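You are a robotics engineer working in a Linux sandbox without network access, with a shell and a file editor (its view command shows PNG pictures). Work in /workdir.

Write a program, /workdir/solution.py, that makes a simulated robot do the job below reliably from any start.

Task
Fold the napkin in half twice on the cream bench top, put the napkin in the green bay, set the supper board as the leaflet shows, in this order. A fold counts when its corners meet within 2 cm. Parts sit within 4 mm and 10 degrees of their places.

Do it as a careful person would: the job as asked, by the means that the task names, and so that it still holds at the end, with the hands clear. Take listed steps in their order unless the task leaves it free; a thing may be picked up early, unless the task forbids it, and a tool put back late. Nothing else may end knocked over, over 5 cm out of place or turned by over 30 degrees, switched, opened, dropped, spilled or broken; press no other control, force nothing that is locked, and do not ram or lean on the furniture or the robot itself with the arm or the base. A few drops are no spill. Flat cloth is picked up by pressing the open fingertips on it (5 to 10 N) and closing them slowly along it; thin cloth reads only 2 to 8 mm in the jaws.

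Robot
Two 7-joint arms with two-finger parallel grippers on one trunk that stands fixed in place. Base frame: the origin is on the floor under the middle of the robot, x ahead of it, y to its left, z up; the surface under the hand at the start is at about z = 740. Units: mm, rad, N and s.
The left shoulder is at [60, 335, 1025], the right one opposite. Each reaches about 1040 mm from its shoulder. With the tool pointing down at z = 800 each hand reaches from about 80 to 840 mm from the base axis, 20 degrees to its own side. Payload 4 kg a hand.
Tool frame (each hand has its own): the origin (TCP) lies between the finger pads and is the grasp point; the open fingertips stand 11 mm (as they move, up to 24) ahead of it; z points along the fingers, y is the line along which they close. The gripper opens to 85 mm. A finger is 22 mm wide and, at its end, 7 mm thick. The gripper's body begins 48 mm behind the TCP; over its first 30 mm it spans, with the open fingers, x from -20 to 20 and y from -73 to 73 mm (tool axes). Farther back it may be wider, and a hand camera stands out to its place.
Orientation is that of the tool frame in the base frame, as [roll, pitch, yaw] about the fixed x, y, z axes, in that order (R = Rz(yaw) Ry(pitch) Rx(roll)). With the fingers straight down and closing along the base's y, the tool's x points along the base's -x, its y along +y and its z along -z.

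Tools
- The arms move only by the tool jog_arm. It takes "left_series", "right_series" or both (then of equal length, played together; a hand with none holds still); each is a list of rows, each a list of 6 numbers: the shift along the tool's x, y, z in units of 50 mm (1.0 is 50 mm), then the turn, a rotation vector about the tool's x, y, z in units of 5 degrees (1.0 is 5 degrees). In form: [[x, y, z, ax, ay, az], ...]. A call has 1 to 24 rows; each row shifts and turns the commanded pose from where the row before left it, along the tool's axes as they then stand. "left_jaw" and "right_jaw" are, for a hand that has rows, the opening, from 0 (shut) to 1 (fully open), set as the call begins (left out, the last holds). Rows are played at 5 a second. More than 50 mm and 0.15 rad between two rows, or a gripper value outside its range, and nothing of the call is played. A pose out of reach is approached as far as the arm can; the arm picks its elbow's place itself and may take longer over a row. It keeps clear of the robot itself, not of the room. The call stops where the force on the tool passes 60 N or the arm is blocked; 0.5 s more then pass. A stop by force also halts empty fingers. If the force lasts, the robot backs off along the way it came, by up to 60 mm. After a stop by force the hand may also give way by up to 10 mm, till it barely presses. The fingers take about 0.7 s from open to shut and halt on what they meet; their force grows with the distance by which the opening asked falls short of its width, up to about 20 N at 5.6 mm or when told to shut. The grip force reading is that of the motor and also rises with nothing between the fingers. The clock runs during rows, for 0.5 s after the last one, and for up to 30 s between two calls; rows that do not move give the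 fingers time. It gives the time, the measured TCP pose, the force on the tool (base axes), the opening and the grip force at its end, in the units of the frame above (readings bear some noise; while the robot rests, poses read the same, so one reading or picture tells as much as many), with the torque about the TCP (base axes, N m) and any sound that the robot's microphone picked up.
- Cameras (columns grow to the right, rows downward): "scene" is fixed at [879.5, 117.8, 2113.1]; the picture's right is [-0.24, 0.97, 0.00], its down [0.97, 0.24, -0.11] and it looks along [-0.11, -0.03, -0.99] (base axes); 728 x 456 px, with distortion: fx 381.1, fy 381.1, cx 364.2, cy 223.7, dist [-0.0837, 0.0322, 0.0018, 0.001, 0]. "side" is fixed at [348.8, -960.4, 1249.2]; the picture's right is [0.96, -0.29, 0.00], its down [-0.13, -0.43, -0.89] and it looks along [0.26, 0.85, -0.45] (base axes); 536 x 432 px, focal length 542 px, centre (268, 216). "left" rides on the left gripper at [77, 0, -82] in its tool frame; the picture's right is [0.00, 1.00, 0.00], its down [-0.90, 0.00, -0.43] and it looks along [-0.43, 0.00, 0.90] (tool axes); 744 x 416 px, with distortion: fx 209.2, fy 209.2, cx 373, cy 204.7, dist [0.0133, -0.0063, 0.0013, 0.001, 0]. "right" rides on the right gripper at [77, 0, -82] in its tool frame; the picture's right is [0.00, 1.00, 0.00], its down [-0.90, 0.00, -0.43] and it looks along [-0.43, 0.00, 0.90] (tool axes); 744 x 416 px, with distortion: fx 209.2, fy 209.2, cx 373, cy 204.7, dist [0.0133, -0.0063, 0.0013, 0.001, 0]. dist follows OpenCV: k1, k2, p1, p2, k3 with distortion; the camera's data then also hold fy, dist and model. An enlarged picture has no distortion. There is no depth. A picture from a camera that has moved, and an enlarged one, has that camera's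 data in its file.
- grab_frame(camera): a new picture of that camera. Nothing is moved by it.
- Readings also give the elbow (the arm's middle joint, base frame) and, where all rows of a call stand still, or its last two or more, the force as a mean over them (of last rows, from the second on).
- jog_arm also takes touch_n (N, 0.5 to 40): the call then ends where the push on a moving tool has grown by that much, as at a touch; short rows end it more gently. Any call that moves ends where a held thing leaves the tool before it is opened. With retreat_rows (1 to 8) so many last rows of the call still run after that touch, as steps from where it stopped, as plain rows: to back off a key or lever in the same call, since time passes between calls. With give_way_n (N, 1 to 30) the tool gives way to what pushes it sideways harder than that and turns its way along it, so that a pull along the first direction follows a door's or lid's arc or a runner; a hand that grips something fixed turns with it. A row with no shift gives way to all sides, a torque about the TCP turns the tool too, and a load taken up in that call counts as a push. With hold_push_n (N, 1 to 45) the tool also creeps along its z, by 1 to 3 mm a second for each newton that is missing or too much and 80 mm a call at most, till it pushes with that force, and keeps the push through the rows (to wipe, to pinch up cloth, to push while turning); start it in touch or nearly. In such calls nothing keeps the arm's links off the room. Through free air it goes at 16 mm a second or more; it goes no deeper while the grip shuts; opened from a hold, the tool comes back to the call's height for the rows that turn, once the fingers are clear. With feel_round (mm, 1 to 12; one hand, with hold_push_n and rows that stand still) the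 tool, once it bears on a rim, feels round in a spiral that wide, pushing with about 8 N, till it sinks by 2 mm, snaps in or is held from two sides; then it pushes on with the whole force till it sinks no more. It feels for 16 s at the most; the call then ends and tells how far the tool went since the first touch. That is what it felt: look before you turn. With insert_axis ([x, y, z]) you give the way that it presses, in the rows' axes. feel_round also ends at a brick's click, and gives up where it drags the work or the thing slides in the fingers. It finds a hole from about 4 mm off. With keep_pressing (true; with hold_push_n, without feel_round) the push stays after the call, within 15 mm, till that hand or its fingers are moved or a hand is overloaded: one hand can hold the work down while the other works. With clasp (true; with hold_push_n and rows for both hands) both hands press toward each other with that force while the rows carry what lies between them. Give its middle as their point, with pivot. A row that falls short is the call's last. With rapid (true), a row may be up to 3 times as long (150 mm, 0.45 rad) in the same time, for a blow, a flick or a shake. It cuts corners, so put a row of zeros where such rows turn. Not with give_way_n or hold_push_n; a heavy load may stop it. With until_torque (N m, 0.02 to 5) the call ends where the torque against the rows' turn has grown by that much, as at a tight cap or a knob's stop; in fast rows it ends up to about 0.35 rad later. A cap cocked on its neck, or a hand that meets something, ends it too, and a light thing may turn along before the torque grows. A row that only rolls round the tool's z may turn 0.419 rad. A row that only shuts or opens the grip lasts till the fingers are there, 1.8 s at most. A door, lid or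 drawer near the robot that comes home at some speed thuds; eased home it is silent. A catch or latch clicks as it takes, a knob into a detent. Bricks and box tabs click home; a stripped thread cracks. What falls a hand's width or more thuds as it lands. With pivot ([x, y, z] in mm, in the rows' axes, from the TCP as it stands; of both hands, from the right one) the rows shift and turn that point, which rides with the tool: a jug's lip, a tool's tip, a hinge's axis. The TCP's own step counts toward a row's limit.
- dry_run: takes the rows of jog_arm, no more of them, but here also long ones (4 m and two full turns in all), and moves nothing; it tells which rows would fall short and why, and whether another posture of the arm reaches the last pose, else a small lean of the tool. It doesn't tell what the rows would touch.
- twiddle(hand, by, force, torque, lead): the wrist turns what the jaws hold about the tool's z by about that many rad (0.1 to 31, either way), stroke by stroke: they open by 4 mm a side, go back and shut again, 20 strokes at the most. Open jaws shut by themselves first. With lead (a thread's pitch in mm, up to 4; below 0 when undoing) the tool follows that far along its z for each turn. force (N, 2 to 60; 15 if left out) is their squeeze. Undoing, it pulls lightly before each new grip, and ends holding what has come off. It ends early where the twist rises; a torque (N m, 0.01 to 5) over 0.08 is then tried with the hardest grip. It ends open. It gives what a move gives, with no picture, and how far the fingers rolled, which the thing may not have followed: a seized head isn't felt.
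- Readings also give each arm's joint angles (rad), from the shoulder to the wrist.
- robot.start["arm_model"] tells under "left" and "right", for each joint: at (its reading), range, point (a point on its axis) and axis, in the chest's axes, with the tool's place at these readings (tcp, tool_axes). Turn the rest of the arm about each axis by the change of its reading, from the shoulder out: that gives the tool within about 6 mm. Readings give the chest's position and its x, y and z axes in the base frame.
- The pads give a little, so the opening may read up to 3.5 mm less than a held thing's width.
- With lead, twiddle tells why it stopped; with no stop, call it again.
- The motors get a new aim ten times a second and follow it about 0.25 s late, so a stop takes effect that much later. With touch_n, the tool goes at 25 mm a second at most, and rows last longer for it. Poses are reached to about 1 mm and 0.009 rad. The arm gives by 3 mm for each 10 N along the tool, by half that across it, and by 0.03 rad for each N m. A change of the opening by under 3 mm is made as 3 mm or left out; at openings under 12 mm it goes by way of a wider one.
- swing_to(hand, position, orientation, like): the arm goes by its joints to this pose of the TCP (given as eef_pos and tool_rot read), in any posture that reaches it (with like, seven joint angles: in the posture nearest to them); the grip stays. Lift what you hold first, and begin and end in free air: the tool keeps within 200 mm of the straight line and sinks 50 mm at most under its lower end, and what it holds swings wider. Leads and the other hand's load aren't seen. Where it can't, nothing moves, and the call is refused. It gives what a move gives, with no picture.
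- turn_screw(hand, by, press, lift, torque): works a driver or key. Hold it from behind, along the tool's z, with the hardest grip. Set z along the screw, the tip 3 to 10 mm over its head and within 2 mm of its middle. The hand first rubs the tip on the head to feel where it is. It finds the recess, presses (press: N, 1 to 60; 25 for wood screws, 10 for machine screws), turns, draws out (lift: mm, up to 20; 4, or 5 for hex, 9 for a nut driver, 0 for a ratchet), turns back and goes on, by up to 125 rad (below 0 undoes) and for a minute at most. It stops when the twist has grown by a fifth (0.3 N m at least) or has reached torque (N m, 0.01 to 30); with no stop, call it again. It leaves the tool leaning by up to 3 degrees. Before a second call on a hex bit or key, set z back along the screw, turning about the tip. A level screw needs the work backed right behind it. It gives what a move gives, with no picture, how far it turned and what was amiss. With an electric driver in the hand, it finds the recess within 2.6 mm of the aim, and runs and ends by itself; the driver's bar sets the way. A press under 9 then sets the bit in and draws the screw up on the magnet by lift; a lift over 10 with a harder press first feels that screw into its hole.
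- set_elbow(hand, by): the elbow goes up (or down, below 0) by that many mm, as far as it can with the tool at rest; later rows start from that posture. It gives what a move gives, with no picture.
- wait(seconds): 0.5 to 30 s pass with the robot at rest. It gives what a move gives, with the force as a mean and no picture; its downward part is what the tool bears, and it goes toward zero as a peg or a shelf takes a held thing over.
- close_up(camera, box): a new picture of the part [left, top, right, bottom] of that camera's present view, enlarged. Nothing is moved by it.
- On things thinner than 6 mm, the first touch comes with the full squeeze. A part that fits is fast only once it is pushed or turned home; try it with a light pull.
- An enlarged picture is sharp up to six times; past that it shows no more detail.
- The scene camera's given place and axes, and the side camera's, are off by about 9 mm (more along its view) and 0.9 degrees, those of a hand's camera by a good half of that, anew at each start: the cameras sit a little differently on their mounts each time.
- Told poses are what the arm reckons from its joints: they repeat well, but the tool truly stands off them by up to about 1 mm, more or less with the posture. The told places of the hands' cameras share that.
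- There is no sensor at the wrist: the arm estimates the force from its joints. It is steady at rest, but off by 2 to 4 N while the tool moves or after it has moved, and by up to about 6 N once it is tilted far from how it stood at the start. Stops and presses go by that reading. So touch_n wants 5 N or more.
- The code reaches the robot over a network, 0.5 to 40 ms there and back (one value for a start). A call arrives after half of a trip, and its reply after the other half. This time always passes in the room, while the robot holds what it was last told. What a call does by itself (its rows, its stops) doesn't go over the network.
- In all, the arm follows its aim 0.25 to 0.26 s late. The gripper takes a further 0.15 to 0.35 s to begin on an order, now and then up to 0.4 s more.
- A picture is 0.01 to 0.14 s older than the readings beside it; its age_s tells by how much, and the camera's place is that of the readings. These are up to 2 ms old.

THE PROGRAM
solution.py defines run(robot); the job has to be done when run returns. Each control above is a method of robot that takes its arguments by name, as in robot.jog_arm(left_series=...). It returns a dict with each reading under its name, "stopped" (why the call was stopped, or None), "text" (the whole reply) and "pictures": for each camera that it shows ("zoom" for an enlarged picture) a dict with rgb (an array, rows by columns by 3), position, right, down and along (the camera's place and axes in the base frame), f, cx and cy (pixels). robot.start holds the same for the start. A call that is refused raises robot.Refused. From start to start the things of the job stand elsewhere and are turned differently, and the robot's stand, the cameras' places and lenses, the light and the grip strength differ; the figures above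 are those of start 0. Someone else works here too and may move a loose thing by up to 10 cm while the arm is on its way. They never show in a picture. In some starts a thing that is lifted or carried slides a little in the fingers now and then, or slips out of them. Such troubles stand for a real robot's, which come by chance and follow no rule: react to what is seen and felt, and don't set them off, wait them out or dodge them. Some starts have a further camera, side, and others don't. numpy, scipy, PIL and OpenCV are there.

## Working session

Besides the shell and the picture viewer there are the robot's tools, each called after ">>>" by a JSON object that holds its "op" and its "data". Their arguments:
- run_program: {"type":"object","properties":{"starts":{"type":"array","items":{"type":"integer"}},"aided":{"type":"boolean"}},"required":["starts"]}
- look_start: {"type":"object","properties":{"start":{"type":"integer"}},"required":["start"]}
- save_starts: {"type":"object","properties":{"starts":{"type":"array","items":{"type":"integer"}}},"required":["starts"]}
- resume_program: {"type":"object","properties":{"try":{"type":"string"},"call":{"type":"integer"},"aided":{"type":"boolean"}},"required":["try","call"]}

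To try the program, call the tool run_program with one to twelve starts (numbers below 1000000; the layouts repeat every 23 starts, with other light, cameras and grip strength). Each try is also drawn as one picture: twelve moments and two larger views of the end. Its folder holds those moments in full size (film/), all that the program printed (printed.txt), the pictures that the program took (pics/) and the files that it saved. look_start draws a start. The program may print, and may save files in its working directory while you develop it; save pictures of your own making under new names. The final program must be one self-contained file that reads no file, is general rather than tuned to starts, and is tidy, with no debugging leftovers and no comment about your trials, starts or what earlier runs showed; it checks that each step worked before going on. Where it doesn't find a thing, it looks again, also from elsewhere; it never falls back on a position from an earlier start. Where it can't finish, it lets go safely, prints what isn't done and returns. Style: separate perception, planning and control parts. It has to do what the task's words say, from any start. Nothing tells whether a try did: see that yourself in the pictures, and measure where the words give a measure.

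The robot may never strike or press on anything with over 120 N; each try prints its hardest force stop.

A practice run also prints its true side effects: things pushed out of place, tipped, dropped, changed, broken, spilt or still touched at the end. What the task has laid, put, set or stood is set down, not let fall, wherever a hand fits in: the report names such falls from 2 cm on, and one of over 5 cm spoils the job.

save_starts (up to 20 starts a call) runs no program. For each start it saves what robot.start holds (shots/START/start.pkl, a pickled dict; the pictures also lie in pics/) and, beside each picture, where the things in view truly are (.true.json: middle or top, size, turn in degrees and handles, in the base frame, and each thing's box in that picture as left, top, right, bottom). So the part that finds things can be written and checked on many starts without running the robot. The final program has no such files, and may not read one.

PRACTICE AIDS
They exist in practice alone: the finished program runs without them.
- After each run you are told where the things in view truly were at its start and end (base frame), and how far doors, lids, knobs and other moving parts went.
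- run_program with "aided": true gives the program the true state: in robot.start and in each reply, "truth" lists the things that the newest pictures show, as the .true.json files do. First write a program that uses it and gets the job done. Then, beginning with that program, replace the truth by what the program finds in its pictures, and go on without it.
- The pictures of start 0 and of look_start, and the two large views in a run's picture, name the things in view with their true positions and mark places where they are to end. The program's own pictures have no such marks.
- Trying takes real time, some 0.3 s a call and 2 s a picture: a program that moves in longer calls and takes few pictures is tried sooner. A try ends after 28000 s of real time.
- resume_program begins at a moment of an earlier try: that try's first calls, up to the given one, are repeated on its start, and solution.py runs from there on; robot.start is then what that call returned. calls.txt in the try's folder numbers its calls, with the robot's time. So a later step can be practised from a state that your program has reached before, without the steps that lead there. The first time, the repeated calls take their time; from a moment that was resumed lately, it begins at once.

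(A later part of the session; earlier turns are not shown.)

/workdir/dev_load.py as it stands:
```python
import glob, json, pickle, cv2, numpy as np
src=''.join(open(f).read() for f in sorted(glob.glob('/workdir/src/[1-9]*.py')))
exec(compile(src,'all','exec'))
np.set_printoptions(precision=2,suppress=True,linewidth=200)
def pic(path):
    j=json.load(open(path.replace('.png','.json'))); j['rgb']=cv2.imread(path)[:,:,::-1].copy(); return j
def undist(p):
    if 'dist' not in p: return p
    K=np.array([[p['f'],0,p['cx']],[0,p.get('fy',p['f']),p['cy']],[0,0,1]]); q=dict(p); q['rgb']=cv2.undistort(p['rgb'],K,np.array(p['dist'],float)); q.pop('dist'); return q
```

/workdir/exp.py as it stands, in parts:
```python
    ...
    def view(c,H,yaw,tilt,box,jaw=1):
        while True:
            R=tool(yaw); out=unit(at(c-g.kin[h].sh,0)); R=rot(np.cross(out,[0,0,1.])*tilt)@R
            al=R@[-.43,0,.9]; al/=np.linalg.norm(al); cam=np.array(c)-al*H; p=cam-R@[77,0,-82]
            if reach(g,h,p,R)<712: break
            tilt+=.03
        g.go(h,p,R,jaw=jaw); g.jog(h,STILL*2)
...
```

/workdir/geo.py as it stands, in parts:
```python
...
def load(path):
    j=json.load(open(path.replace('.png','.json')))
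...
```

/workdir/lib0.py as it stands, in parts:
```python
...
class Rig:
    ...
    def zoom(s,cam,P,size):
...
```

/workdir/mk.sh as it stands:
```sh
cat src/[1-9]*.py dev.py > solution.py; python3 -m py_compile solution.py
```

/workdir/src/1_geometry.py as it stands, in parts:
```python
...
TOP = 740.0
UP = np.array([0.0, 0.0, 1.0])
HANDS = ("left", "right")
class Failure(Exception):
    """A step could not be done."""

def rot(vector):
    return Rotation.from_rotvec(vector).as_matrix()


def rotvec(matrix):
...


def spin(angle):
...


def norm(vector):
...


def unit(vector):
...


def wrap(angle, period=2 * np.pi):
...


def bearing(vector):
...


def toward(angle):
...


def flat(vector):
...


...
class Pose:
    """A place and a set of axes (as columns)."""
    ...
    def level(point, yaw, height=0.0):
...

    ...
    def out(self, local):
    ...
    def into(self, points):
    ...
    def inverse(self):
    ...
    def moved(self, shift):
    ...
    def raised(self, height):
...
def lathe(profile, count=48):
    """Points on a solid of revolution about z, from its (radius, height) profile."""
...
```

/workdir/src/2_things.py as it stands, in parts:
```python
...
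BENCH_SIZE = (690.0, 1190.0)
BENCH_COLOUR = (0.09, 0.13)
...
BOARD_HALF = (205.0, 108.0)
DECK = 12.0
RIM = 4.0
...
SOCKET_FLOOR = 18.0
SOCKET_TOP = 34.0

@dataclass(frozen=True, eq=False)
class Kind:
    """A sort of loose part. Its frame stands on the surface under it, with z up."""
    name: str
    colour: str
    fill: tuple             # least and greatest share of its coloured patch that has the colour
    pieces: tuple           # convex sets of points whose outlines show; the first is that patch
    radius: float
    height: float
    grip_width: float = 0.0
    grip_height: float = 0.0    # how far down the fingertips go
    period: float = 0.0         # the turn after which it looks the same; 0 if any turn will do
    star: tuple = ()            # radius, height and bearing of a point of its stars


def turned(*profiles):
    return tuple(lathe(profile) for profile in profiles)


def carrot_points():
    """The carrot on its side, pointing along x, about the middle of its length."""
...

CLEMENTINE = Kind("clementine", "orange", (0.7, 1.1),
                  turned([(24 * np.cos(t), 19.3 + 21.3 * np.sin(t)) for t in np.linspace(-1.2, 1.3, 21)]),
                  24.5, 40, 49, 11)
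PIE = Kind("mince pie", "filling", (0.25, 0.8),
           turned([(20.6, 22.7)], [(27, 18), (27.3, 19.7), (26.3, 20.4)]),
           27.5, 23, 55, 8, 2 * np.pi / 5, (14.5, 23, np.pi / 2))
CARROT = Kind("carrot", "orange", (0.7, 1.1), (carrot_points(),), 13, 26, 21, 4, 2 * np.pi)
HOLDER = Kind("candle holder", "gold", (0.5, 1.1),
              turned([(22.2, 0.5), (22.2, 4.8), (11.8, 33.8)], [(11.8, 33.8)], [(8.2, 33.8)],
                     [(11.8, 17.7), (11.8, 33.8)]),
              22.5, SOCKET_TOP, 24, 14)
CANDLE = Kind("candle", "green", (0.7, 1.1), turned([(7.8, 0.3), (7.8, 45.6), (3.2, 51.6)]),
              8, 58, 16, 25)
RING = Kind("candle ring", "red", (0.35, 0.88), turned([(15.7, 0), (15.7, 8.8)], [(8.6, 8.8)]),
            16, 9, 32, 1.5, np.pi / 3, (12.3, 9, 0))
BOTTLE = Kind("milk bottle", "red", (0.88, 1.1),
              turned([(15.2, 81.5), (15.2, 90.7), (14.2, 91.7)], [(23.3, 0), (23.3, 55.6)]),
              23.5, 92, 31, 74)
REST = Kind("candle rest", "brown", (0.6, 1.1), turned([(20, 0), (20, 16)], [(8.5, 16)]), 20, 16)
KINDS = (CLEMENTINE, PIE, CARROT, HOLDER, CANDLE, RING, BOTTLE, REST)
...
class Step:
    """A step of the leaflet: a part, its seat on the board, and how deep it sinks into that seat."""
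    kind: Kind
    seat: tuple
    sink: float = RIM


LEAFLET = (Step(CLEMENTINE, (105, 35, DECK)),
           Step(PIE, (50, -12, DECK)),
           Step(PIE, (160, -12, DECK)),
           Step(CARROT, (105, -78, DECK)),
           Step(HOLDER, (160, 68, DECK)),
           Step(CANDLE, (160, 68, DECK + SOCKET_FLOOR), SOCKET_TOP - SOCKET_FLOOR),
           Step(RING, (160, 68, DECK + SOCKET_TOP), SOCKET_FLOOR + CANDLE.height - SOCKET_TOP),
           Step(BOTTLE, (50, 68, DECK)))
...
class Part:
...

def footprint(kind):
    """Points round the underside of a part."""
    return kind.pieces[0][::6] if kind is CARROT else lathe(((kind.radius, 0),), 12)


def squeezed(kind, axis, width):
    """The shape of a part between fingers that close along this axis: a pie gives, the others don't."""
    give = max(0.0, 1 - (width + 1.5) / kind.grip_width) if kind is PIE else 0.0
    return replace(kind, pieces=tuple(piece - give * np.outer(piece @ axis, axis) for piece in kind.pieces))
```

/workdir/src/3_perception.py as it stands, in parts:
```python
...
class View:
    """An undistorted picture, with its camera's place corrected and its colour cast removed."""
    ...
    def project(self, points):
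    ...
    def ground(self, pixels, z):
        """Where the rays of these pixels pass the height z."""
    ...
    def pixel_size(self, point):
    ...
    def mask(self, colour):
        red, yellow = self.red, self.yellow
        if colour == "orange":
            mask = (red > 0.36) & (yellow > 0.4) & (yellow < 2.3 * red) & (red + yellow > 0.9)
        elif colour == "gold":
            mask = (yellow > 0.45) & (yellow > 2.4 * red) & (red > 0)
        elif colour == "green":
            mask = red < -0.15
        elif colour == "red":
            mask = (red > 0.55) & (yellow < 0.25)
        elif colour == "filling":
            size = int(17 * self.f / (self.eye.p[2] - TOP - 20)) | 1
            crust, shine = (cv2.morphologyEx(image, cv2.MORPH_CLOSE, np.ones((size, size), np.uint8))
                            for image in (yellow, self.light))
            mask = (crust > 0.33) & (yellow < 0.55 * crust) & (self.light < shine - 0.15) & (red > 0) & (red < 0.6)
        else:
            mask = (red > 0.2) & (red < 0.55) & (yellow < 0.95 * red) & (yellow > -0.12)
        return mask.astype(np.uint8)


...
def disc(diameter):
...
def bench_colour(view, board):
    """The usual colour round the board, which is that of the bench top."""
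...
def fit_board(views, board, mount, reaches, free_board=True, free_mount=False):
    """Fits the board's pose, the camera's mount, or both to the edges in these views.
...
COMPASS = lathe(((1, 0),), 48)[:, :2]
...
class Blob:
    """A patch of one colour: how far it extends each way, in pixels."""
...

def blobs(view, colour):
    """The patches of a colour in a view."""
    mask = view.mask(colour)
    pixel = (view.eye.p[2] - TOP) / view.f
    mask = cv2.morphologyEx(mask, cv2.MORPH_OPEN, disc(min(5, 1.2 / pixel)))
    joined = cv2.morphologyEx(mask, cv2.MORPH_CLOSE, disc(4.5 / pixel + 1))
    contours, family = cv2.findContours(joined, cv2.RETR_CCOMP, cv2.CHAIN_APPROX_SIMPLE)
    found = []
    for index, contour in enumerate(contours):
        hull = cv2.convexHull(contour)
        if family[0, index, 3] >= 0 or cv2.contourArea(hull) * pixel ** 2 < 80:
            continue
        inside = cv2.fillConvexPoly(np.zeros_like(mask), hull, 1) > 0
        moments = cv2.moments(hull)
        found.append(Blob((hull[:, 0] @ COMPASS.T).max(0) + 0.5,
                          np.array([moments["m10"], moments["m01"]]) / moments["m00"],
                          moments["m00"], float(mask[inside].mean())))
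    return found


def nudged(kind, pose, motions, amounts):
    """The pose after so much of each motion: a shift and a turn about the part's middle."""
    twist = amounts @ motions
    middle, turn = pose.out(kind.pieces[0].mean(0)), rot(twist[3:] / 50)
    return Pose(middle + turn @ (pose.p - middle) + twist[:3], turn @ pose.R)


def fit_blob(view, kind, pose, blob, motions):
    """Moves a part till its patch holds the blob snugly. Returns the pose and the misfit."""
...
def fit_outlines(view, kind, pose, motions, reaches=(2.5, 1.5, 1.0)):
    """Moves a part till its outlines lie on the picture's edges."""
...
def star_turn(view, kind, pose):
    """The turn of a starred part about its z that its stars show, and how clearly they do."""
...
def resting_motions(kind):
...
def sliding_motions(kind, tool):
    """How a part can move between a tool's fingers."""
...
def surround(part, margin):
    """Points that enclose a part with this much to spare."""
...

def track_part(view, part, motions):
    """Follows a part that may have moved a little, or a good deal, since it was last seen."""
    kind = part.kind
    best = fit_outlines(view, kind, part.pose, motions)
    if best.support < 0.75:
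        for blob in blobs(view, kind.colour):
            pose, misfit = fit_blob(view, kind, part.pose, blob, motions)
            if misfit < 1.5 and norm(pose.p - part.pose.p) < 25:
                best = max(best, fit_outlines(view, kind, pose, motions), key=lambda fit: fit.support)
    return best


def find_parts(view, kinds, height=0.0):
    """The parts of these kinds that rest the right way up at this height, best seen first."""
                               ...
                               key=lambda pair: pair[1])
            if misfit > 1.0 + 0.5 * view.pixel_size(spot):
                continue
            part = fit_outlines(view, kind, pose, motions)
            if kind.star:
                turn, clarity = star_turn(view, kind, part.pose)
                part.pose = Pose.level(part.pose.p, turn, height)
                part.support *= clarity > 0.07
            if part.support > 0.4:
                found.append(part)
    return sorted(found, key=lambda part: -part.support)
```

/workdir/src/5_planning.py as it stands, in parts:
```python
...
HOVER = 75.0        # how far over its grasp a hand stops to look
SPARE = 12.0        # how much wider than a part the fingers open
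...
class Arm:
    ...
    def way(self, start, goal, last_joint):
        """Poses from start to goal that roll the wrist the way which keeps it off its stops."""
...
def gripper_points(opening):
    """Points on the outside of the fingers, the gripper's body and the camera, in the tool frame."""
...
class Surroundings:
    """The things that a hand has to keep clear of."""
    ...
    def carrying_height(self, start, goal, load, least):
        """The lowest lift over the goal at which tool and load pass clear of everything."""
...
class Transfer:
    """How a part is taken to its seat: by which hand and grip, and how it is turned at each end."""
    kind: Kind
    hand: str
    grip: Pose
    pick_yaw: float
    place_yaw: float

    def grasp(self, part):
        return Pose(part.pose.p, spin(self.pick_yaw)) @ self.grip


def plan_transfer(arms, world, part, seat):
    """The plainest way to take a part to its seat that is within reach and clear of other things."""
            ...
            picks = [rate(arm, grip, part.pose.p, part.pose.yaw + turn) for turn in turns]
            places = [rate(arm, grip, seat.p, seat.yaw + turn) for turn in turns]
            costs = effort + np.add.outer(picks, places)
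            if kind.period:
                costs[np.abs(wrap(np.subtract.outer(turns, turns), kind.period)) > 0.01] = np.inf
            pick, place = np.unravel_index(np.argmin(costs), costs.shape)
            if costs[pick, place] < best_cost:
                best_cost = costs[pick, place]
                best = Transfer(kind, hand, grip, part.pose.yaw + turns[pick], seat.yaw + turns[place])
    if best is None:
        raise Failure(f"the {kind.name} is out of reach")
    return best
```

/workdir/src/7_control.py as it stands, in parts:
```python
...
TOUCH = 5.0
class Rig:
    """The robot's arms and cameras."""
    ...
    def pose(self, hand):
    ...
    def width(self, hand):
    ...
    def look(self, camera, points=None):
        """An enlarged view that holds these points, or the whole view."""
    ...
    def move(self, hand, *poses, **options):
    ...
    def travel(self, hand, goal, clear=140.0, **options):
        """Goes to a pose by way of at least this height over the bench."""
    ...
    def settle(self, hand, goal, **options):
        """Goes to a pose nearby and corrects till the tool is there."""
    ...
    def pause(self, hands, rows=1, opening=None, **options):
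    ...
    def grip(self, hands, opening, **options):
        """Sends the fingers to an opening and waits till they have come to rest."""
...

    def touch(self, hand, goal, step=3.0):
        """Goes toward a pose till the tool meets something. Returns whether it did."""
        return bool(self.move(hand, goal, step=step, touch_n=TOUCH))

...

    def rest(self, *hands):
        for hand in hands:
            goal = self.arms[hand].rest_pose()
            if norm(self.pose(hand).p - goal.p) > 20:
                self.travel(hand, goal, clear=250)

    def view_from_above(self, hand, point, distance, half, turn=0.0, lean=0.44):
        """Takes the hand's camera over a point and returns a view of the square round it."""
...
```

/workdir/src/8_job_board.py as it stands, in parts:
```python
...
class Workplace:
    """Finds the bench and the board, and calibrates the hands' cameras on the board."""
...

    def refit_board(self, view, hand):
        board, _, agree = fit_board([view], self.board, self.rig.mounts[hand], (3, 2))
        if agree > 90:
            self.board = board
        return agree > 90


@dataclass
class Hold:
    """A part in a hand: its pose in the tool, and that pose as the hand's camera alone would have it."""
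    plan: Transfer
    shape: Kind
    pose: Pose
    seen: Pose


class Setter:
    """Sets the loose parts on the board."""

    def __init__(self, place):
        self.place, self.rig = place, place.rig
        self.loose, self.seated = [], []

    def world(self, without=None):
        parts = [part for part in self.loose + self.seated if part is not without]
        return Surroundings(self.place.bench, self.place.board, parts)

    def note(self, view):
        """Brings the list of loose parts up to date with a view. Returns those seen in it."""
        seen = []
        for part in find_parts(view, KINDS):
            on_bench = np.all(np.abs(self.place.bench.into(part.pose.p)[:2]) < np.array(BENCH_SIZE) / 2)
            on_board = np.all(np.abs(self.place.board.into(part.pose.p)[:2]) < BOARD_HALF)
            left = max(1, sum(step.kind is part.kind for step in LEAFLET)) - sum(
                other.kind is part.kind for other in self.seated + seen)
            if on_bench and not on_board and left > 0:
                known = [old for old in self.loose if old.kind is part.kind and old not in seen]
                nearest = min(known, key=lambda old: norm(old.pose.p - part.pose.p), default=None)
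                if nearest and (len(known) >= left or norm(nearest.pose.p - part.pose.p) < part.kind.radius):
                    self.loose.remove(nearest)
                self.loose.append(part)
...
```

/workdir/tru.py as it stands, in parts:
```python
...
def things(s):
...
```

```bash
cd /workdir && cat > t14.py <<'E'
from dev_load import *
import tru,os
def cal(s):
    fs=sorted(glob.glob(f'runs/036_start{s}/pics/*zoom.png')); P=[pic(f) for f in fs]
    P=[(f,p) for f,p in zip(fs,P) if p['position'][2]<1800]
    T=tru.things(s); b=[t for t in T if t['name']=='green bay'][0]
    yaw=np.radians(b['yaw']); board=Pose.level(np.array(b.get('top',b.get('centre')),float)+100*toward(yaw),yaw)
    v=View(P[0][1],np.zeros(6),(0,0)); tint=bench_colour(v,board)-BENCH_COLOUR
    vs=[View(p,np.zeros(6),tint) for f,p in P[:4]]
    board,m,ag=fit_board(vs,board,np.zeros(6),(12,8,4,3,2),free_mount=True)
    return dict(mount=m,tint=tint,board=(board.p,board.R),ag=ag)
S=[1,3,5,7,10,15,20,2,4,6]
if not os.path.exists('cal036.pkl'): pickle.dump({s:cal(s) for s in S},open('cal036.pkl','wb'))
C=pickle.load(open('cal036.pkl','rb'))
if __name__=='__main__':
  import collections
  stat=collections.defaultdict(list)
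  for s in S:
    c=C[s]; T=tru.things(s)
    fs=[f for f in sorted(glob.glob(f'runs/036_start{s}/pics/*zoom.png'))]
    P=[(f,pic(f)) for f in fs[:14]]; P=[(f,p) for f,p in P if p['position'][2]<1800]
    for k,(f,p) in enumerate(P):
        if k in (1,2,3,4,5) or p['position'][2]<1050: continue
        v=View(p,c['mount'],c['tint']); found=find_parts(v,KINDS)
        for t in T:
            kind=[x for x in KINDS if x.name==t['name']]
            if not kind: continue
            px=v.project(np.array(t['centre'],float))
            if not(25<px[0]<720 and 25<px[1]<390) or (px[1]>280 and 190<px[0]<560): continue
            g=[q for q in found if q.kind is kind[0] and norm(flat(q.pose.p-t['centre']))<8]
            stat[t['name']].append(g[0].support if g else 0)
            if not g: print('miss',f[9:],t['name'],px.round())
        for q in found:
            if not any(t['name']==q.kind.name and norm(flat(q.pose.p-t['centre']))<8 for t in T if 'centre' in t): print('false',f[9:],q.kind.name,v.project(q.pose.p).round(),round(q.support,2))
  for k,v in stat.items(): print(k,len(v),np.mean(np.array(v)>0).round(2),np.median(v).round(2))
E
python - <<'E'
p='/workdir/src/3_perception.py'; s=open(p).read()
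s=s.replace('''            crust, shine = (cv2.morphologyEx(image, cv2.MORPH_CLOSE, np.ones((size, size), np.uint8))
                            for image in (yellow, self.light))
            mask = (crust > 0.33) & (yellow < 0.55 * crust) & (self.light < shine - 0.15) & (red > 0) & (red < 0.6)
''','''            crust, shine = (cv2.morphologyEx(image, cv2.MORPH_CLOSE, np.ones((size, size), np.uint8),
                                             borderType=cv2.BORDER_CONSTANT, borderValue=0)
                            for image in (yellow, self.light))
            mask = (crust > 0.33) & (yellow < 0.75 * crust) & (self.light < shine - 0.2) & (np.abs(red - 0.25) < 0.32)
''').replace("disc(4.5 / pixel + 1))","disc((7 if colour == \"filling\" else 4.5) / pixel + 1))")
open(p,'w').write(s)
E
time python t14.py
```

```text
miss start1/pics/036_zoom.png mince pie [509. 164.]
miss start1/pics/036_zoom.png mince pie [588. 130.]
miss start1/pics/043_zoom.png mince pie [370. 260.]
miss start1/pics/043_zoom.png mince pie [436. 204.]
miss start1/pics/046_zoom.png mince pie [699. 204.]
miss start1/pics/046_zoom.png candle ring [475. 274.]
false start1/pics/046_zoom.png milk bottle [225. 244.] 0.44
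miss start1/pics/053_zoom.png milk bottle [706.  58.]
miss start1/pics/053_zoom.png mince pie [610. 267.]
miss start3/pics/010_zoom.png candle ring [145. 315.]
miss start3/pics/037_zoom.png mince pie [588. 346.]
miss start3/pics/040_zoom.png clementine [164. 389.]
miss start5/pics/009_zoom.png candle ring [126. 378.]
miss start7/pics/011_zoom.png candle ring [136. 325.]
miss start7/pics/038_zoom.png candle ring [238. 212.]
miss start7/pics/038_zoom.png candle rest [654. 347.]
miss start7/pics/041_zoom.png mince pie [495. 277.]
miss start7/pics/045_zoom.png mince pie [585. 188.]
miss start7/pics/045_zoom.png candle ring [ 76. 234.]
miss start7/pics/055_zoom.png mince pie [678. 383.]
miss start7/pics/055_zoom.png candle ring [165. 332.]
miss start10/pics/010_zoom.png candle holder [156. 379.]
miss start10/pics/037_zoom.png candle ring [200. 241.]
false start10/pics/037_zoom.png milk bottle [108. 116.] 0.41
miss start10/pics/040_zoom.png candle holder [ 29. 376.]
miss start10/pics/040_zoom.png candle [427.  84.]
miss start10/pics/044_zoom.png candle holder [126. 220.]
miss start10/pics/044_zoom.png mince pie [403. 243.]
miss start10/pics/054_zoom.png candle ring [118. 358.]
miss start15/pics/038_zoom.png mince pie [597. 156.]
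miss start15/pics/043_zoom.png milk bottle [515.  71.]
miss start15/pics/043_zoom.png candle holder [ 56. 292.]
miss start15/pics/043_zoom.png candle [146. 369.]
miss start15/pics/043_zoom.png carrot [383. 198.]
false start15/pics/043_zoom.png carrot [381. 191.] 0.88
false start15/pics/043_zoom.png candle [146. 366.] 0.65
false start15/pics/043_zoom.png mince pie [285. 322.] 0.5
false start15/pics/043_zoom.png milk bottle [505.  76.] 0.47
false start15/pics/043_zoom.png candle holder [ 50. 291.] 0.42
miss start15/pics/048_zoom.png mince pie [412. 203.]
miss start15/pics/056_zoom.png milk bottle [458. 178.]
false start15/pics/056_zoom.png milk bottle [452. 177.] 0.42
miss start15/pics/062_zoom.png mince pie [708.  98.]
miss start20/pics/040_zoom.png mince pie [472. 122.]
miss start20/pics/054_zoom.png mince pie [713.  68.]
miss start4/pics/041_zoom.png candle holder [104. 390.]
miss start4/pics/041_zoom.png mince pie [431.  55.]
miss start4/pics/045_zoom.png candle holder [193. 231.]
miss start4/pics/048_zoom.png candle ring [398. 171.]
miss start4/pics/052_zoom.png mince pie [413. 173.]
miss start4/pics/055_zoom.png mince pie [699. 168.]
miss start6/pics/040_zoom.png mince pie [484. 271.]
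miss start6/pics/044_zoom.png mince pie [614. 235.]
miss start6/pics/049_zoom.png candle ring [574. 250.]
mince pie 41 0.49 0.0
candle 23 0.91 0.53
carrot 37 0.97 0.97
candle rest 21 0.95 0.76
candle holder 24 0.75 0.5
clementine 20 0.95 0.55
milk bottle 19 0.84 0.74
candle ring 25 0.56 0.78
real	0m18.119s
user	0m19.276s
sys	0m0.662s
```

```bash
cd /workdir && cat > t15.py <<'E'
from t14 import *
cases=[(1,36,509,164,PIE),(1,43,436,204,PIE),(7,45,585,188,PIE),(4,52,413,173,PIE),(6,44,614,235,PIE),(20,40,472,122,PIE),(15,48,412,203,PIE),(10,44,403,243,PIE),(7,38,238,212,RING),(10,37,200,241,RING),(4,48,398,171,RING),(4,45,193,231,HOLDER),(10,44,126,220,HOLDER),(10,40,427,84,CANDLE)]
ims=[]
for s,n,x,y,kind in cases:
    c=C[s]; v=View(pic(f'runs/036_start{s}/pics/{n:03d}_zoom.png'),c['mount'],c['tint'])
    im=v.rgb[:,:,::-1].astype(np.uint8).copy(); m=im.copy(); m[v.mask(kind.colour)>0]=(255,255,0)
    ims.append(np.vstack([cv2.resize(a[y-36:y+36,x-36:x+36],(216,216),interpolation=0) for a in (im,m)]))
    for b in blobs(v,kind.colour):
        if norm(b.middle-[x,y])<25:
            patch=kind.pieces[0]; spot=v.ground(b.middle,TOP+patch[:,2].mean()); g=Pose.level(spot,0)
            share=b.area/cv2.contourArea(cv2.convexHull(v.project(g.out(patch)).astype(np.float32)))
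            pose,mis=fit_blob(v,kind,g,b,resting_motions(kind)); part=fit_outlines(v,kind,pose,resting_motions(kind))
            print(s,n,kind.name,'fill %.2f share %.2f misfit %.1f/%.1f sup %.2f'%(b.fill,share,mis,1+.5*v.pixel_size(spot),part.support),kind.star and np.round(star_turn(v,kind,part.pose),2))
cv2.imwrite('v/m.png',np.vstack([np.hstack(ims[:7]),np.hstack(ims[7:])]))
E
python t15.py
```

```text
1 43 mince pie fill 0.60 share 0.19 misfit 1.7/1.5 sup 0.14 [0.36 0.07]
7 45 mince pie fill 0.52 share 0.15 misfit 1.7/1.5 sup 0.13 [0.04 0.07]
4 52 mince pie fill 0.53 share 0.21 misfit 1.7/1.5 sup 0.10 [0.56 0.05]
6 44 mince pie fill 0.64 share 0.21 misfit 1.7/1.5 sup 0.29 [0.31 0.03]
20 40 mince pie fill 0.93 share 0.05 misfit 2.1/1.5 sup 0.14 [0.44 0.03]
20 40 mince pie fill 0.91 share 0.06 misfit 2.1/1.5 sup 1.00 [-0.04  0.1 ]
15 48 mince pie fill 0.42 share 0.49 misfit 1.4/1.5 sup 0.35 [0.45 0.02]
10 44 mince pie fill 0.43 share 0.50 misfit 1.4/1.5 sup 0.36 [-0.53  0.02]
7 38 candle ring fill 0.64 share 0.20 misfit 1.5/1.5 sup 0.21 [0.27 0.05]
7 38 candle ring fill 0.45 share 0.45 misfit 1.1/1.5 sup 0.95 [-0.44  0.22]
10 37 candle ring fill 0.68 share 0.22 misfit 1.5/1.5 sup 0.13 [-0.13  0.04]
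10 37 candle ring fill 0.50 share 0.42 misfit 1.1/1.5 sup 0.94 [-0.1  0.2]
4 48 candle ring fill 0.45 share 0.31 misfit 1.4/1.5 sup 0.18 [0.34 0.01]
4 45 candle holder fill 0.96 share 0.92 misfit 0.3/1.5 sup 0.39 ()
10 44 candle holder fill 0.96 share 0.93 misfit 0.3/1.5 sup 0.34 ()
10 40 candle fill 0.95 share 0.78 misfit 0.8/1.5 sup 0.38 ()
```

View /workdir/v/m.png

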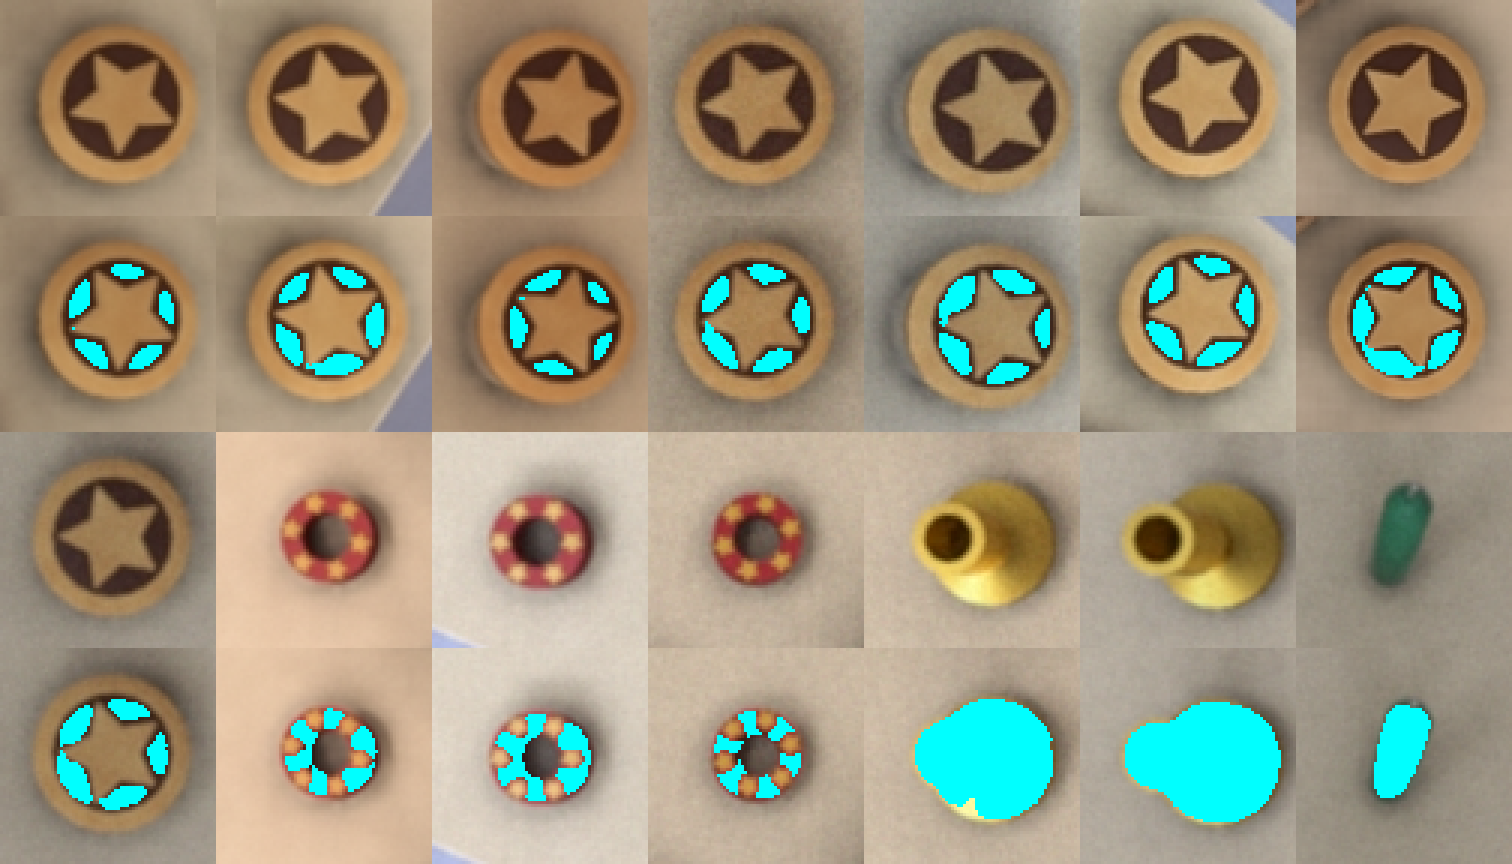

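```bash
cd /workdir && python - <<'E'
p='/workdir/src/3_perception.py'; s=open(p).read()
s=s.replace('''            mask = (crust > 0.33) & (yellow < 0.75 * crust) & (self.light < shine - 0.2) & (np.abs(red - 0.25) < 0.32)
''','''            darker = shine - self.light
            mask = (crust > 0.33) & (red > -0.07) & (darker > np.where(yellow < 0.6 * crust, 0.2, 0.55))
''')
i=s.index('def blobs(view, colour):'); j=s.index('def nudged(')
s=s[:i]+'''def blobs(view, kind):
    """The patches of a kind's colour in a view; scraps that lie close together count as one."""
    pixel = (view.eye.p[2] - TOP) / view.f
    mask = cv2.morphologyEx(view.mask(kind.colour), cv2.MORPH_OPEN, disc(min(5, 1.2 / pixel)))
    count, labels, boxes, _ = cv2.connectedComponentsWithStats(cv2.dilate(mask, disc(kind.gap / pixel)))
    found = []
    for label in range(1, count):
        if boxes[label, cv2.CC_STAT_AREA] * pixel ** 2 < 100:
            continue
        pixels = cv2.findNonZero(mask * (labels == label))
        hull = cv2.convexHull(pixels)
        moments = cv2.moments(hull)
        if moments["m00"] * pixel ** 2 > 80:
            found.append(Blob((hull[:, 0] @ COMPASS.T).max(0) + 0.5,
                              np.array([moments["m10"], moments["m01"]]) / moments["m00"],
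                              moments["m00"], min(1.0, len(pixels) / moments["m00"])))
    return found


'''+s[j:]
s=s.replace("blobs(view, kind.colour)","blobs(view, kind)").replace("if part.support > 0.4:","if part.support > kind.proof:")
open(p,'w').write(s)
p='/workdir/src/2_things.py'; s=open(p).read()
i=s.index('@dataclass(frozen=True, eq=False)\nclass Kind'); j=s.index('def turned(')
s=s[:i]+'''@dataclass(frozen=True, eq=False)
class Kind:
    """A sort of loose part. Its frame stands on the surface under it, with z up."""
    name: str
    colour: str
    pieces: tuple               # convex sets of points whose outlines show; the first has the colour
    radius: float
    height: float
    grip_width: float = 0.0
    grip_height: float = 0.0    # how far down the fingertips go
    fill: tuple = (0.7, 1.0)    # least and greatest share of the first piece that has the colour
    gap: float = 3.0            # how far apart the scraps of that colour lie
    proof: float = 0.45         # the share of its outlines that a picture has to bear out
    period: float = 0.0         # the turn after which it looks the same; 0 if any turn will do
    star: tuple = ()            # radius, height and bearing of a point of its stars


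'''+s[j:]
i=s.index('CLEMENTINE = Kind'); j=s.index('KINDS = ')
s=s[:i]+'''CLEMENTINE = Kind("clementine", "orange",
                  turned([(24 * np.cos(t), 19.3 + 21.3 * np.sin(t)) for t in np.linspace(-1.2, 1.3, 21)]),
                  24.5, 40, 49, 11, proof=0.3)
PIE = Kind("mince pie", "filling", turned([(20.6, 22.7)], [(27, 18), (27.3, 19.7), (26.3, 20.4)]),
           27.5, 23, 55, 8, fill=(0.25, 0.8), gap=7, period=2 * np.pi / 5, star=(14.5, 23, np.pi / 2))
CARROT = Kind("carrot", "orange", (carrot_points(),), 13, 26, 21, 4, period=2 * np.pi)
HOLDER = Kind("candle holder", "gold",
              turned([(22.2, 0.5), (22.2, 4.8), (11.8, 33.8)], [(11.8, 33.8)], [(8.2, 33.8)],
                     [(11.8, 17.7), (11.8, 33.8)]),
              22.5, SOCKET_TOP, 24, 14, fill=(0.5, 1.0), proof=0.25)
CANDLE = Kind("candle", "green", turned([(7.8, 0.3), (7.8, 45.6), (3.2, 51.6)]), 8, 58, 16, 25, proof=0.25)
RING = Kind("candle ring", "red", turned([(15.7, 0), (15.7, 8.8)], [(8.6, 8.8)]),
            16, 9, 32, 1.5, fill=(0.25, 0.88), gap=9, period=np.pi / 3, star=(12.3, 9, 0))
BOTTLE = Kind("milk bottle", "red",
              turned([(15.2, 81.5), (15.2, 90.7), (14.2, 91.7)], [(23.3, 0), (23.3, 55.6)]),
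              23.5, 92, 31, 74, fill=(0.88, 1.0))
REST = Kind("candle rest", "brown", turned([(20, 0), (20, 16)], [(8.5, 16)]), 20, 16, fill=(0.6, 1.0))
'''+s[j:]
open(p,'w').write(s)
E
sed -i 's/if k in (1,2,3,4,5) or/if k in (1,2,3,4,5) or s==15 or/' t14.py; python t14.py
```

```text
false start1/pics/039_zoom.png candle [ 59. 273.] 0.27
miss start1/pics/053_zoom.png milk bottle [706.  58.]
false start1/pics/053_zoom.png candle [253.  69.] 0.28
miss start3/pics/040_zoom.png clementine [164. 389.]
miss start7/pics/038_zoom.png candle rest [654. 347.]
false start7/pics/048_zoom.png candle [696.  49.] 0.32
miss start10/pics/010_zoom.png candle holder [156. 379.]
false start20/pics/036_zoom.png candle [692.  33.] 0.27
false start20/pics/051_zoom.png candle [160. 267.] 0.37
false start4/pics/052_zoom.png candle [128. 136.] 0.28
false start4/pics/055_zoom.png candle [445.  27.] 0.3
mince pie 35 1.0 1.0
candle 20 1.0 0.52
carrot 33 1.0 0.97
candle rest 18 0.94 0.74
candle holder 21 0.95 0.5
clementine 18 0.94 0.54
milk bottle 17 0.94 0.77
candle ring 25 1.0 0.93
```

```bash
cd /workdir
python - <<'E'
p='/workdir/src/3_perception.py'; s=open(p).read()
i=s.index('def track_part(')
s=s[:i]+'''def shows_colour(view, part):
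    """Whether the picture has the part's colour where the part is thought to be."""
    hull = cv2.convexHull(view.project(part.pose.out(part.kind.pieces[0])).round().astype(np.int32))
    inside = cv2.fillConvexPoly(np.zeros(view.red.shape, np.uint8), hull, 1) > 0
    return inside.any() and view.mask(part.kind.colour)[inside].mean() > 0.5 * part.kind.fill[0]


def track_part(view, part, motions):
    """Follows a part that may have moved a little, or a good deal, since it was last seen."""
    kind = part.kind
    best = fit_outlines(view, kind, part.pose, motions)
    if best.support < 0.75:
        for blob in blobs(view, kind):
            pose, misfit = fit_blob(view, kind, part.pose, blob, motions)
            if misfit < 1.5 and norm(pose.p - part.pose.p) < 25:
                best = max(best, fit_outlines(view, kind, pose, motions), key=lambda fit: fit.support)
    return best if best.support > max(kind.proof, 0.35) and shows_colour(view, best) else None


def with_star_turn(view, part):
    """A resting part turned as its stars show, or None if it should have stars and shows none."""
    if part is None or not part.kind.star:
        return part
    turn, clarity = star_turn(view, part.kind, part.pose)
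    return replace(part, pose=Pose(part.pose.p, part.pose.R @ spin(turn))) if clarity > 0.07 else None


def floor_height(board, point):
    """The height of the surface under a point."""
    return DECK if np.all(np.abs(board.into(point)[:2]) < BOARD_HALF) else 0.0


def find_parts(view, board):
    """The parts that rest the right way up on the bench or the board."""
    found = []
    for kind in KINDS:
        patch, motions = kind.pieces[0], resting_motions(kind)
        for blob in blobs(view, kind):
            height = floor_height(board, view.ground(blob.middle, TOP + DECK / 2 + patch[:, 2].mean()))
            spot = view.ground(blob.middle, TOP + height + patch[:, 2].mean())
            yaws = [0.0]
            if kind is CARROT:
                widths = blob.extent + np.roll(blob.extent, len(COMPASS) // 2)
                ahead = view.ground(blob.middle + 9 * COMPASS[np.argmax(widths)], spot[2])
                yaws = bearing(ahead - spot) + np.array([0, np.pi])
            guesses = [Pose.level(spot, yaw, height) for yaw in yaws]
            model = view.project(guesses[0].out(patch)).astype(np.float32)
            share = blob.area / max(cv2.contourArea(cv2.convexHull(model)), 1)
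            if not (kind.fill[0] <= blob.fill <= kind.fill[1] and 0.5 < share < 1.35):
                continue
            pose, misfit = min((fit_blob(view, kind, guess, blob, motions) for guess in guesses),
                               key=lambda pair: pair[1])
            if misfit < 1.0 + 0.5 * view.pixel_size(spot):
                found.append(with_star_turn(view, fit_outlines(view, kind, pose, motions)))
    return [part for part in found if part and part.support > part.kind.proof]


'''
open(p,'w').write(s)

p='/workdir/src/7_control.py'; s=open(p).read()
i=s.index('    def touch(self'); j=s.index('    def rest(self')
s=s[:i]+'''    def touch(self, hand, goal, slack, step=3.0):
        """Goes toward a pose till the tool meets something.

        The force reading can feign a touch, so one that comes more than `slack` early must repeat.
        """
        for _ in range(4):
            before = self.pose(hand).p
            stopped = self.move(hand, goal, step=step, touch_n=TOUCH)
            here = self.pose(hand).p
            if not stopped or norm(here - goal.p) < slack or norm(here - before) < 0.8:
                break

    def downward(self, hand):
        """Straight down, in the tool's axes."""
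        return (-UP @ self.pose(hand).R).tolist()

'''+s[j:]
open(p,'w').write(s)

p='/workdir/src/2_things.py'; s=open(p).read()
s=s.replace('''    """A step of the leaflet: a part, its seat on the board, and how deep it sinks into that seat."""
    kind: Kind
    seat: tuple
    sink: float = RIM
''','''    """A step of the leaflet: a part, its seat on the board, how deep it sinks in, and its play there."""
    kind: Kind
    seat: tuple
    sink: float = RIM
    play: float = 1.5
''').replace("SOCKET_TOP - SOCKET_FLOOR),","SOCKET_TOP - SOCKET_FLOOR, 0.8),").replace("CANDLE.height - SOCKET_TOP),","CANDLE.height - SOCKET_TOP, 0.9),")
s=s.replace('''def squeezed(kind''','''def closing_steps(kind):
    """The openings by which the fingers close on a part; a pie takes only a slow, light squeeze."""
    return (58.0, 54.5, 51.2, 48.0) if kind is PIE else (kind.grip_width - 10,)


def squeezed(kind''')
open(p,'w').write(s)

p='/workdir/src/8_job_board.py'; s=open(p).read()
i=s.index('    def refit_board(')
s=s[:i]+'''    def refit_board(self, view, hand):
        """Follows the board, which is loose, in a view of a part of it. Returns whether it showed."""
        for reaches in ((3, 2), (12, 6, 3, 2)):
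            board, _, agree = fit_board([view], self.board, self.rig.mounts[hand], reaches)
            DBG("  refit", reaches, agree, board.p - self.board.p)
            if agree > 90:
                self.board = board
                return True
        return False


@dataclass
class Hold:
    """A part in a hand: its pose in the tool, and that pose as the hand's camera alone would have it."""
    plan: Transfer
    shape: Kind
    pose: Pose
    seen: Pose


class Setter:
    """Sets the loose parts on the board."""

    def __init__(self, place):
        self.place, self.rig = place, place.rig
        self.loose, self.seated, self.phantoms = [], [], []

    def world(self, without=None):
        parts = [part for part in self.loose + self.seated if part is not without]
        return Surroundings(self.place.bench, self.place.board, parts)

    def add_loose(self, part):
        self.loose = [old for old in self.loose if not same_spot(old, part)] + [part]

    def note(self, view):
        """Brings the list of loose parts up to date with a view."""
        for part in find_parts(view, self.place.board):
            on_bench = np.all(np.abs(self.place.bench.into(part.pose.p)[:2]) < np.array(BENCH_SIZE) / 2 + 10)
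            doubtful = part.support < 0.45 and any(same_spot(part, other) for other in self.phantoms)
            if on_bench and not doubtful and not any(same_spot(part, other) for other in self.seated):
                self.add_loose(part)

    def survey(self, wanted):
        """Looks over the bench from one place after another till the wanted kinds are found."""
        board, bench = self.place.board, self.place.bench
        middle = bench.into(board.p)
        spots = ((-120, 70), (-40, -240), (-150, -120), (-100, 260), (80, -280), (0, 0), (-150, -330), (60, 300))
        for x, y in spots:
            spot = bench.out(middle + [x, y, 0])
            hand = min(HANDS, key=lambda name: norm(spot - self.rig.arms[name].shoulder)
                       + 150 * (name != self.place.near))
            self.rig.rest(other(hand))
            self.note(self.rig.view_from_above(hand, spot, 400, 230))
            if all(sum(part.kind is kind for part in self.loose) >= wanted.count(kind) for kind in wanted):
                return

    def seat_pose(self, step):
        """Where a part belongs; one that goes on another follows that one's place."""
        pose = self.place.board @ Pose(np.array(step.seat, float), np.eye(3))
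        if step.kind in (CANDLE, RING):
            pose.p[:2] = self.seated[-1].pose.p[:2]
        return pose

    def sight(self, hand, part):
        """A close look at a resting part. Returns it as it lies, or None if it isn't there."""
        view = self.rig.look(hand, surround(part, 17))
        return with_star_turn(view, track_part(view, part, resting_motions(part.kind)))

    def approach(self, step):
        """Brings a hand over the part, as it lies when the hand gets there. Returns part and plan."""
        rig, kind, seat = self.rig, step.kind, self.seat_pose(step)
        for _ in range(8):
            if not any(part.kind is kind for part in self.loose):
                self.survey([kind])
            part = max((part for part in self.loose if part.kind is kind),
                       key=lambda part: part.support, default=None)
            if part is None:
                break
            plan = plan_transfer(rig.arms, self.world(part), part, seat)
            rig.rest(other(plan.hand))
            rig.travel(plan.hand, plan.grasp(part).raised(HOVER), opening=kind.grip_width + SPARE)
            rig.pause([plan.hand])
            self.loose.remove(part)
            self.note(rig.look(plan.hand, part.pose.p + lathe(((150, 0),), 8)))
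            close = self.sight(plan.hand, part)
            DBG("  approach", kind.name, plan.hand, close and (close.pose.p - part.pose.p, round(close.support, 2)))
            if close is not None:
                self.add_loose(close)
                return close, plan_transfer({plan.hand: rig.arms[plan.hand]}, self.world(close), close, seat)
            self.phantoms.append(part)
        raise Failure(f"the {kind.name} was not found")

    def pick(self, step):
        """Takes hold of a part. Returns the hold, or None if that failed."""
        rig, kind = self.rig, step.kind
        part, plan = self.approach(step)
        hand = plan.hand
        rig.travel(hand, plan.grasp(part).raised(HOVER), clear=0)
        rig.move(hand, plan.grasp(part).raised(kind.height - kind.grip_height + 10), step=30)
        rig.pause([hand])
        seen, hold = self.sight(hand, part), None
        if seen is not None and norm(seen.pose.p - part.pose.p) < 3:
            grasp = plan.grasp(part).moved((seen.pose.p - part.pose.p) / 2)
            rig.touch(hand, grasp, 2, step=4)
            if norm(rig.pose(hand).p - grasp.p) < 4:
                for opening in closing_steps(kind):
                    rig.grip([hand], opening)
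                hold = self.measure_hold(plan, part)
        if hold is None:
            DBG("  pick failed", seen and seen.pose.p - part.pose.p, rig.width(hand), rig.pose(hand).p - plan.grasp(part).p)
            self.let_go(hand, kind)
        else:
            self.loose.remove(part)
        return hold

    def measure_hold(self, plan, part):
        """How a part that still rests on its surface sits between the closed fingers."""
        rig, hand, kind = self.rig, plan.hand, part.kind
        tool = rig.pose(hand)
        if kind is not PIE and abs(rig.width(hand) + 1 - kind.grip_width) > 4:
            return None
        pose = Pose(part.pose.p, spin(plan.pick_yaw))
        shape = squeezed(kind, tool.R[:, 1] @ pose.R, rig.width(hand))
        view = rig.look(hand, surround(part, 12))
        rested = track_part(view, Part(shape, pose), resting_motions(kind))
        DBG("  hold", rig.width(hand), rig.reading[hand + "_grasp_force"], rested and (tool.R.T @ (rested.pose.p - pose.p), round(rested.support, 2)))
        if rested is None:
            return None
        seen = fit_outlines(view, shape, rested.pose, sliding_motions(kind, tool))
        return Hold(plan, shape, tool.inverse() @ rested.pose, tool.inverse() @ seen.pose)

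    def still_held(self, hold):
        """Looks at the part in the hand, and takes in how far it has slid."""
        rig, hand = self.rig, hold.plan.hand
        rig.pause([hand])
        tool = rig.pose(hand)
        before = Part(hold.shape, tool @ hold.seen)
        now = track_part(rig.look(hand, surround(before, 16)), before, sliding_motions(hold.plan.kind, tool))
        if now is None or rig.width(hand) < closing_steps(hold.plan.kind)[-1] + 3 * (hold.plan.kind is not PIE):
            DBG("  lost", rig.width(hand), now is None)
            return False
        slide = tool.inverse() @ now.pose @ hold.seen.inverse()
        middle = hold.seen.out(hold.shape.pieces[0].mean(0))
        DBG("  held", rig.width(hand), slide.out(middle) - middle, np.degrees(rotvec(slide.R))[1].round(1), round(now.support, 2), TRUE(hold.plan.kind, tool @ hold.pose, tool))
        sight_line = unit(middle - rig.cameras[hand].p)
        if norm(np.cross(slide.out(middle) - middle, sight_line)) > 0.8 or norm(rotvec(slide.R)) > 0.06:
            hold.pose, hold.seen = slide @ hold.pose, slide @ hold.seen
        return True

    def let_go(self, hand, kind):
        self.rig.grip([hand], kind.grip_width + SPARE)
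        self.rig.move(hand, self.rig.pose(hand).raised(HOVER), step=20)
        self.rig.pause([hand])

    def target(self, step, hold):
        """The tool's pose with the held part in its seat."""
        seat = self.seat_pose(step)
        return Pose(seat.p, spin(seat.yaw + hold.plan.seat_turn)) @ hold.pose.inverse()

    def carry(self, step, hold):
        """Takes a part, as low as is clear, to just over its seat. Returns whether it is still held."""
        rig, hand = self.rig, hold.plan.hand
        start = rig.pose(hand)
        rig.move(hand, start.raised(10), step=5)
        if not self.still_held(hold):
            return False
        target = self.target(step, hold)
        load = np.vstack([gripper_points(step.kind.grip_width), hold.pose.out(footprint(step.kind))])
        hover = target.raised(self.world().carrying_height(start, target, load, step.sink + 14))
        DBG("  lift", hover.p[2] - start.p[2])
        for _ in range(3):
            lifted = Pose(np.r_[rig.pose(hand).p[:2], hover.p[2]], rig.pose(hand).R)
            stopped = rig.move(hand, lifted, *rig.way(hand, hover, lifted), target.raised(step.sink + 14), step=30)
            if not self.still_held(hold):
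                return False
            if not stopped:
                break
        return True

    def lower(self, step, hold):
        """Lowers a part into its seat, trying a little to each side if it meets the rim."""
        rig, hand = self.rig, hold.plan.hand
        for x, y in ((0, 0), (0, 0), (1, 0), (-1, 0), (0, 1), (0, -1), (2, 0), (-2, 0), (0, 0)):
            if (x, y) == (0, 0):
                rig.move(hand, self.target(step, hold).raised(step.sink + 14), step=10)
                if not self.still_held(hold):
                    return
                self.place.refit_board(rig.look(hand, self.seat_pose(step).p + lathe(((95, 0),), 8)), hand)
            target = self.target(step, hold)
            target = target.moved(step.play * flat(target.R @ [x, y, 0]))
            rig.settle(hand, target.raised(step.sink + 3), step=12)
            rig.touch(hand, target.raised(-5.0), 7.0, step=1.5 if step.sink < 10 else 2.5)
            DBG("  gap", (x, y), rig.pose(hand).p - target.p, rig.reading[hand + "_ft_force"])
            if rig.pose(hand).p[2] - target.p[2] < max(2.8, step.sink / 3):
                return
            rig.move(hand, rig.pose(hand).raised(3))
        rig.touch(hand, self.target(step, hold), 0)

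    def is_seated(self, step, part):
        seat = self.place.board @ Pose(np.array(step.seat, float), np.eye(3))
        turn = wrap(part.pose.yaw - seat.yaw, step.kind.period) if step.kind.period else 0.0
        DBG("  seated", seat.into(part.pose.p), round(np.degrees(turn)), round(part.support, 2))
        return norm(part.pose.p - seat.p) < 3.0 and abs(turn) < np.radians(7)

    def set_part(self, step):
        for _ in range(7):
            hold = self.pick(step)
            if hold is None:
                continue
            hand = hold.plan.hand
            if self.carry(step, hold):
                self.lower(step, hold)
            last_seen = self.rig.pose(hand) @ hold.pose
            self.let_go(hand, step.kind)
            part = self.sight(hand, Part(step.kind, self.seat_pose(step)))
            DBG(step.kind.name, self.rig.reading["time"], part is not None)
            if part is not None and self.is_seated(step, part):
                self.seated.append(part)
                return
            height = floor_height(self.place.board, last_seen.p)
            self.add_loose(part or Part(step.kind, Pose.level(last_seen.p, last_seen.yaw, height), 2.0))
        raise Failure(f"the {step.kind.name} could not be set in its place")

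    def set_board(self):
        self.survey([step.kind for step in LEAFLET])
        for step in LEAFLET:
            self.set_part(step)


'''
s=s.replace("any(same_spot(part, other) for other in self.phantoms)","any(same_spot(part, ghost) for ghost in self.phantoms)").replace("any(same_spot(part, other) for other in self.seated)","any(same_spot(part, done) for done in self.seated)")
open(p,'w').write(s)

p='/workdir/src/2_things.py'; s=open(p).read()
s=s.replace('''def footprint(kind)''','''def same_spot(part, second):
    return norm(flat(part.pose.p - second.pose.p)) < 0.8 * (part.kind.radius + second.kind.radius)


def footprint(kind)''')
open(p,'w').write(s)
p='/workdir/src/1_geometry.py'; s=open(p).read()
s=s.replace('''def rot(vector)''','''def other(hand):
    return HANDS[1 - HANDS.index(hand)]


def rot(vector)''',1)
open(p,'w').write(s)
p='/workdir/src/5_planning.py'; s=open(p).read()
s=s.replace("    place_yaw: float\n","    seat_turn: float\n").replace("seat.yaw + turns[place])\n    if best","turns[place])\n    if best")
open(p,'w').write(s)
E
grep -n "turns\[place\]" src/5_planning.py
cat > dev.py <<'E'
LOG = open('log.txt', 'w')
def DBG(*a): print(*a, file=LOG, flush=True)
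class Spy:
    def __init__(s, robot): s.r = robot; s.start = robot.start; s.Refused = robot.Refused; s.truth = robot.start.get('truth'); s.n = 0; Spy.me = s
    def __getattr__(s, name):
        def call(**k):
            out = getattr(s.r, name)(**k); s.n += 1
            if out.get('truth'): s.truth = out['truth']
            if out.get('stopped') and 'as much as was asked' not in out['stopped']: DBG('   STOP', s.n, out['stopped'][11:75])
            for key in out:
                if 'sound' in key or 'micro' in key or 'heard' in key: DBG('   SOUND', s.n, key, out[key])
            return out
        return call
def TRUE(kind, pose, tool):
    mid = pose.out([0, 0, kind.height / 2 if kind is not CARROT else 9.3]) if kind is not CANDLE else pose.out([0, 0, 26])
    c = [np.array(t['centre'], float) for t in Spy.me.truth or [] if t['name'] == kind.name]
    return ('true', tool.R.T @ (min(c, key=lambda p: norm(p - mid)) - mid)) if c else ''
def run(robot):
    np.set_printoptions(precision=1, suppress=True, legacy='1.25')
    rig = Rig(Spy(robot))
    try:
        place = Workplace(rig)
        Setter(place).set_board()
    except Failure as e:
        print(e)
    rig.rest(*HANDS)
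E
sh mk.sh; sed -i 's/find_parts(v,KINDS)/find_parts(v,Pose(*c["board"]))/' t14.py; python t14.py | tail -8
```

```text
185:                best = Transfer(kind, hand, grip, part.pose.yaw + turns[pick], turns[place])
mince pie 35 1.0 1.0
candle 20 1.0 0.52
carrot 33 1.0 0.97
candle rest 18 0.94 0.74
candle holder 21 0.95 0.5
clementine 18 0.94 0.54
milk bottle 17 0.94 0.77
candle ring 25 1.0 0.93
```

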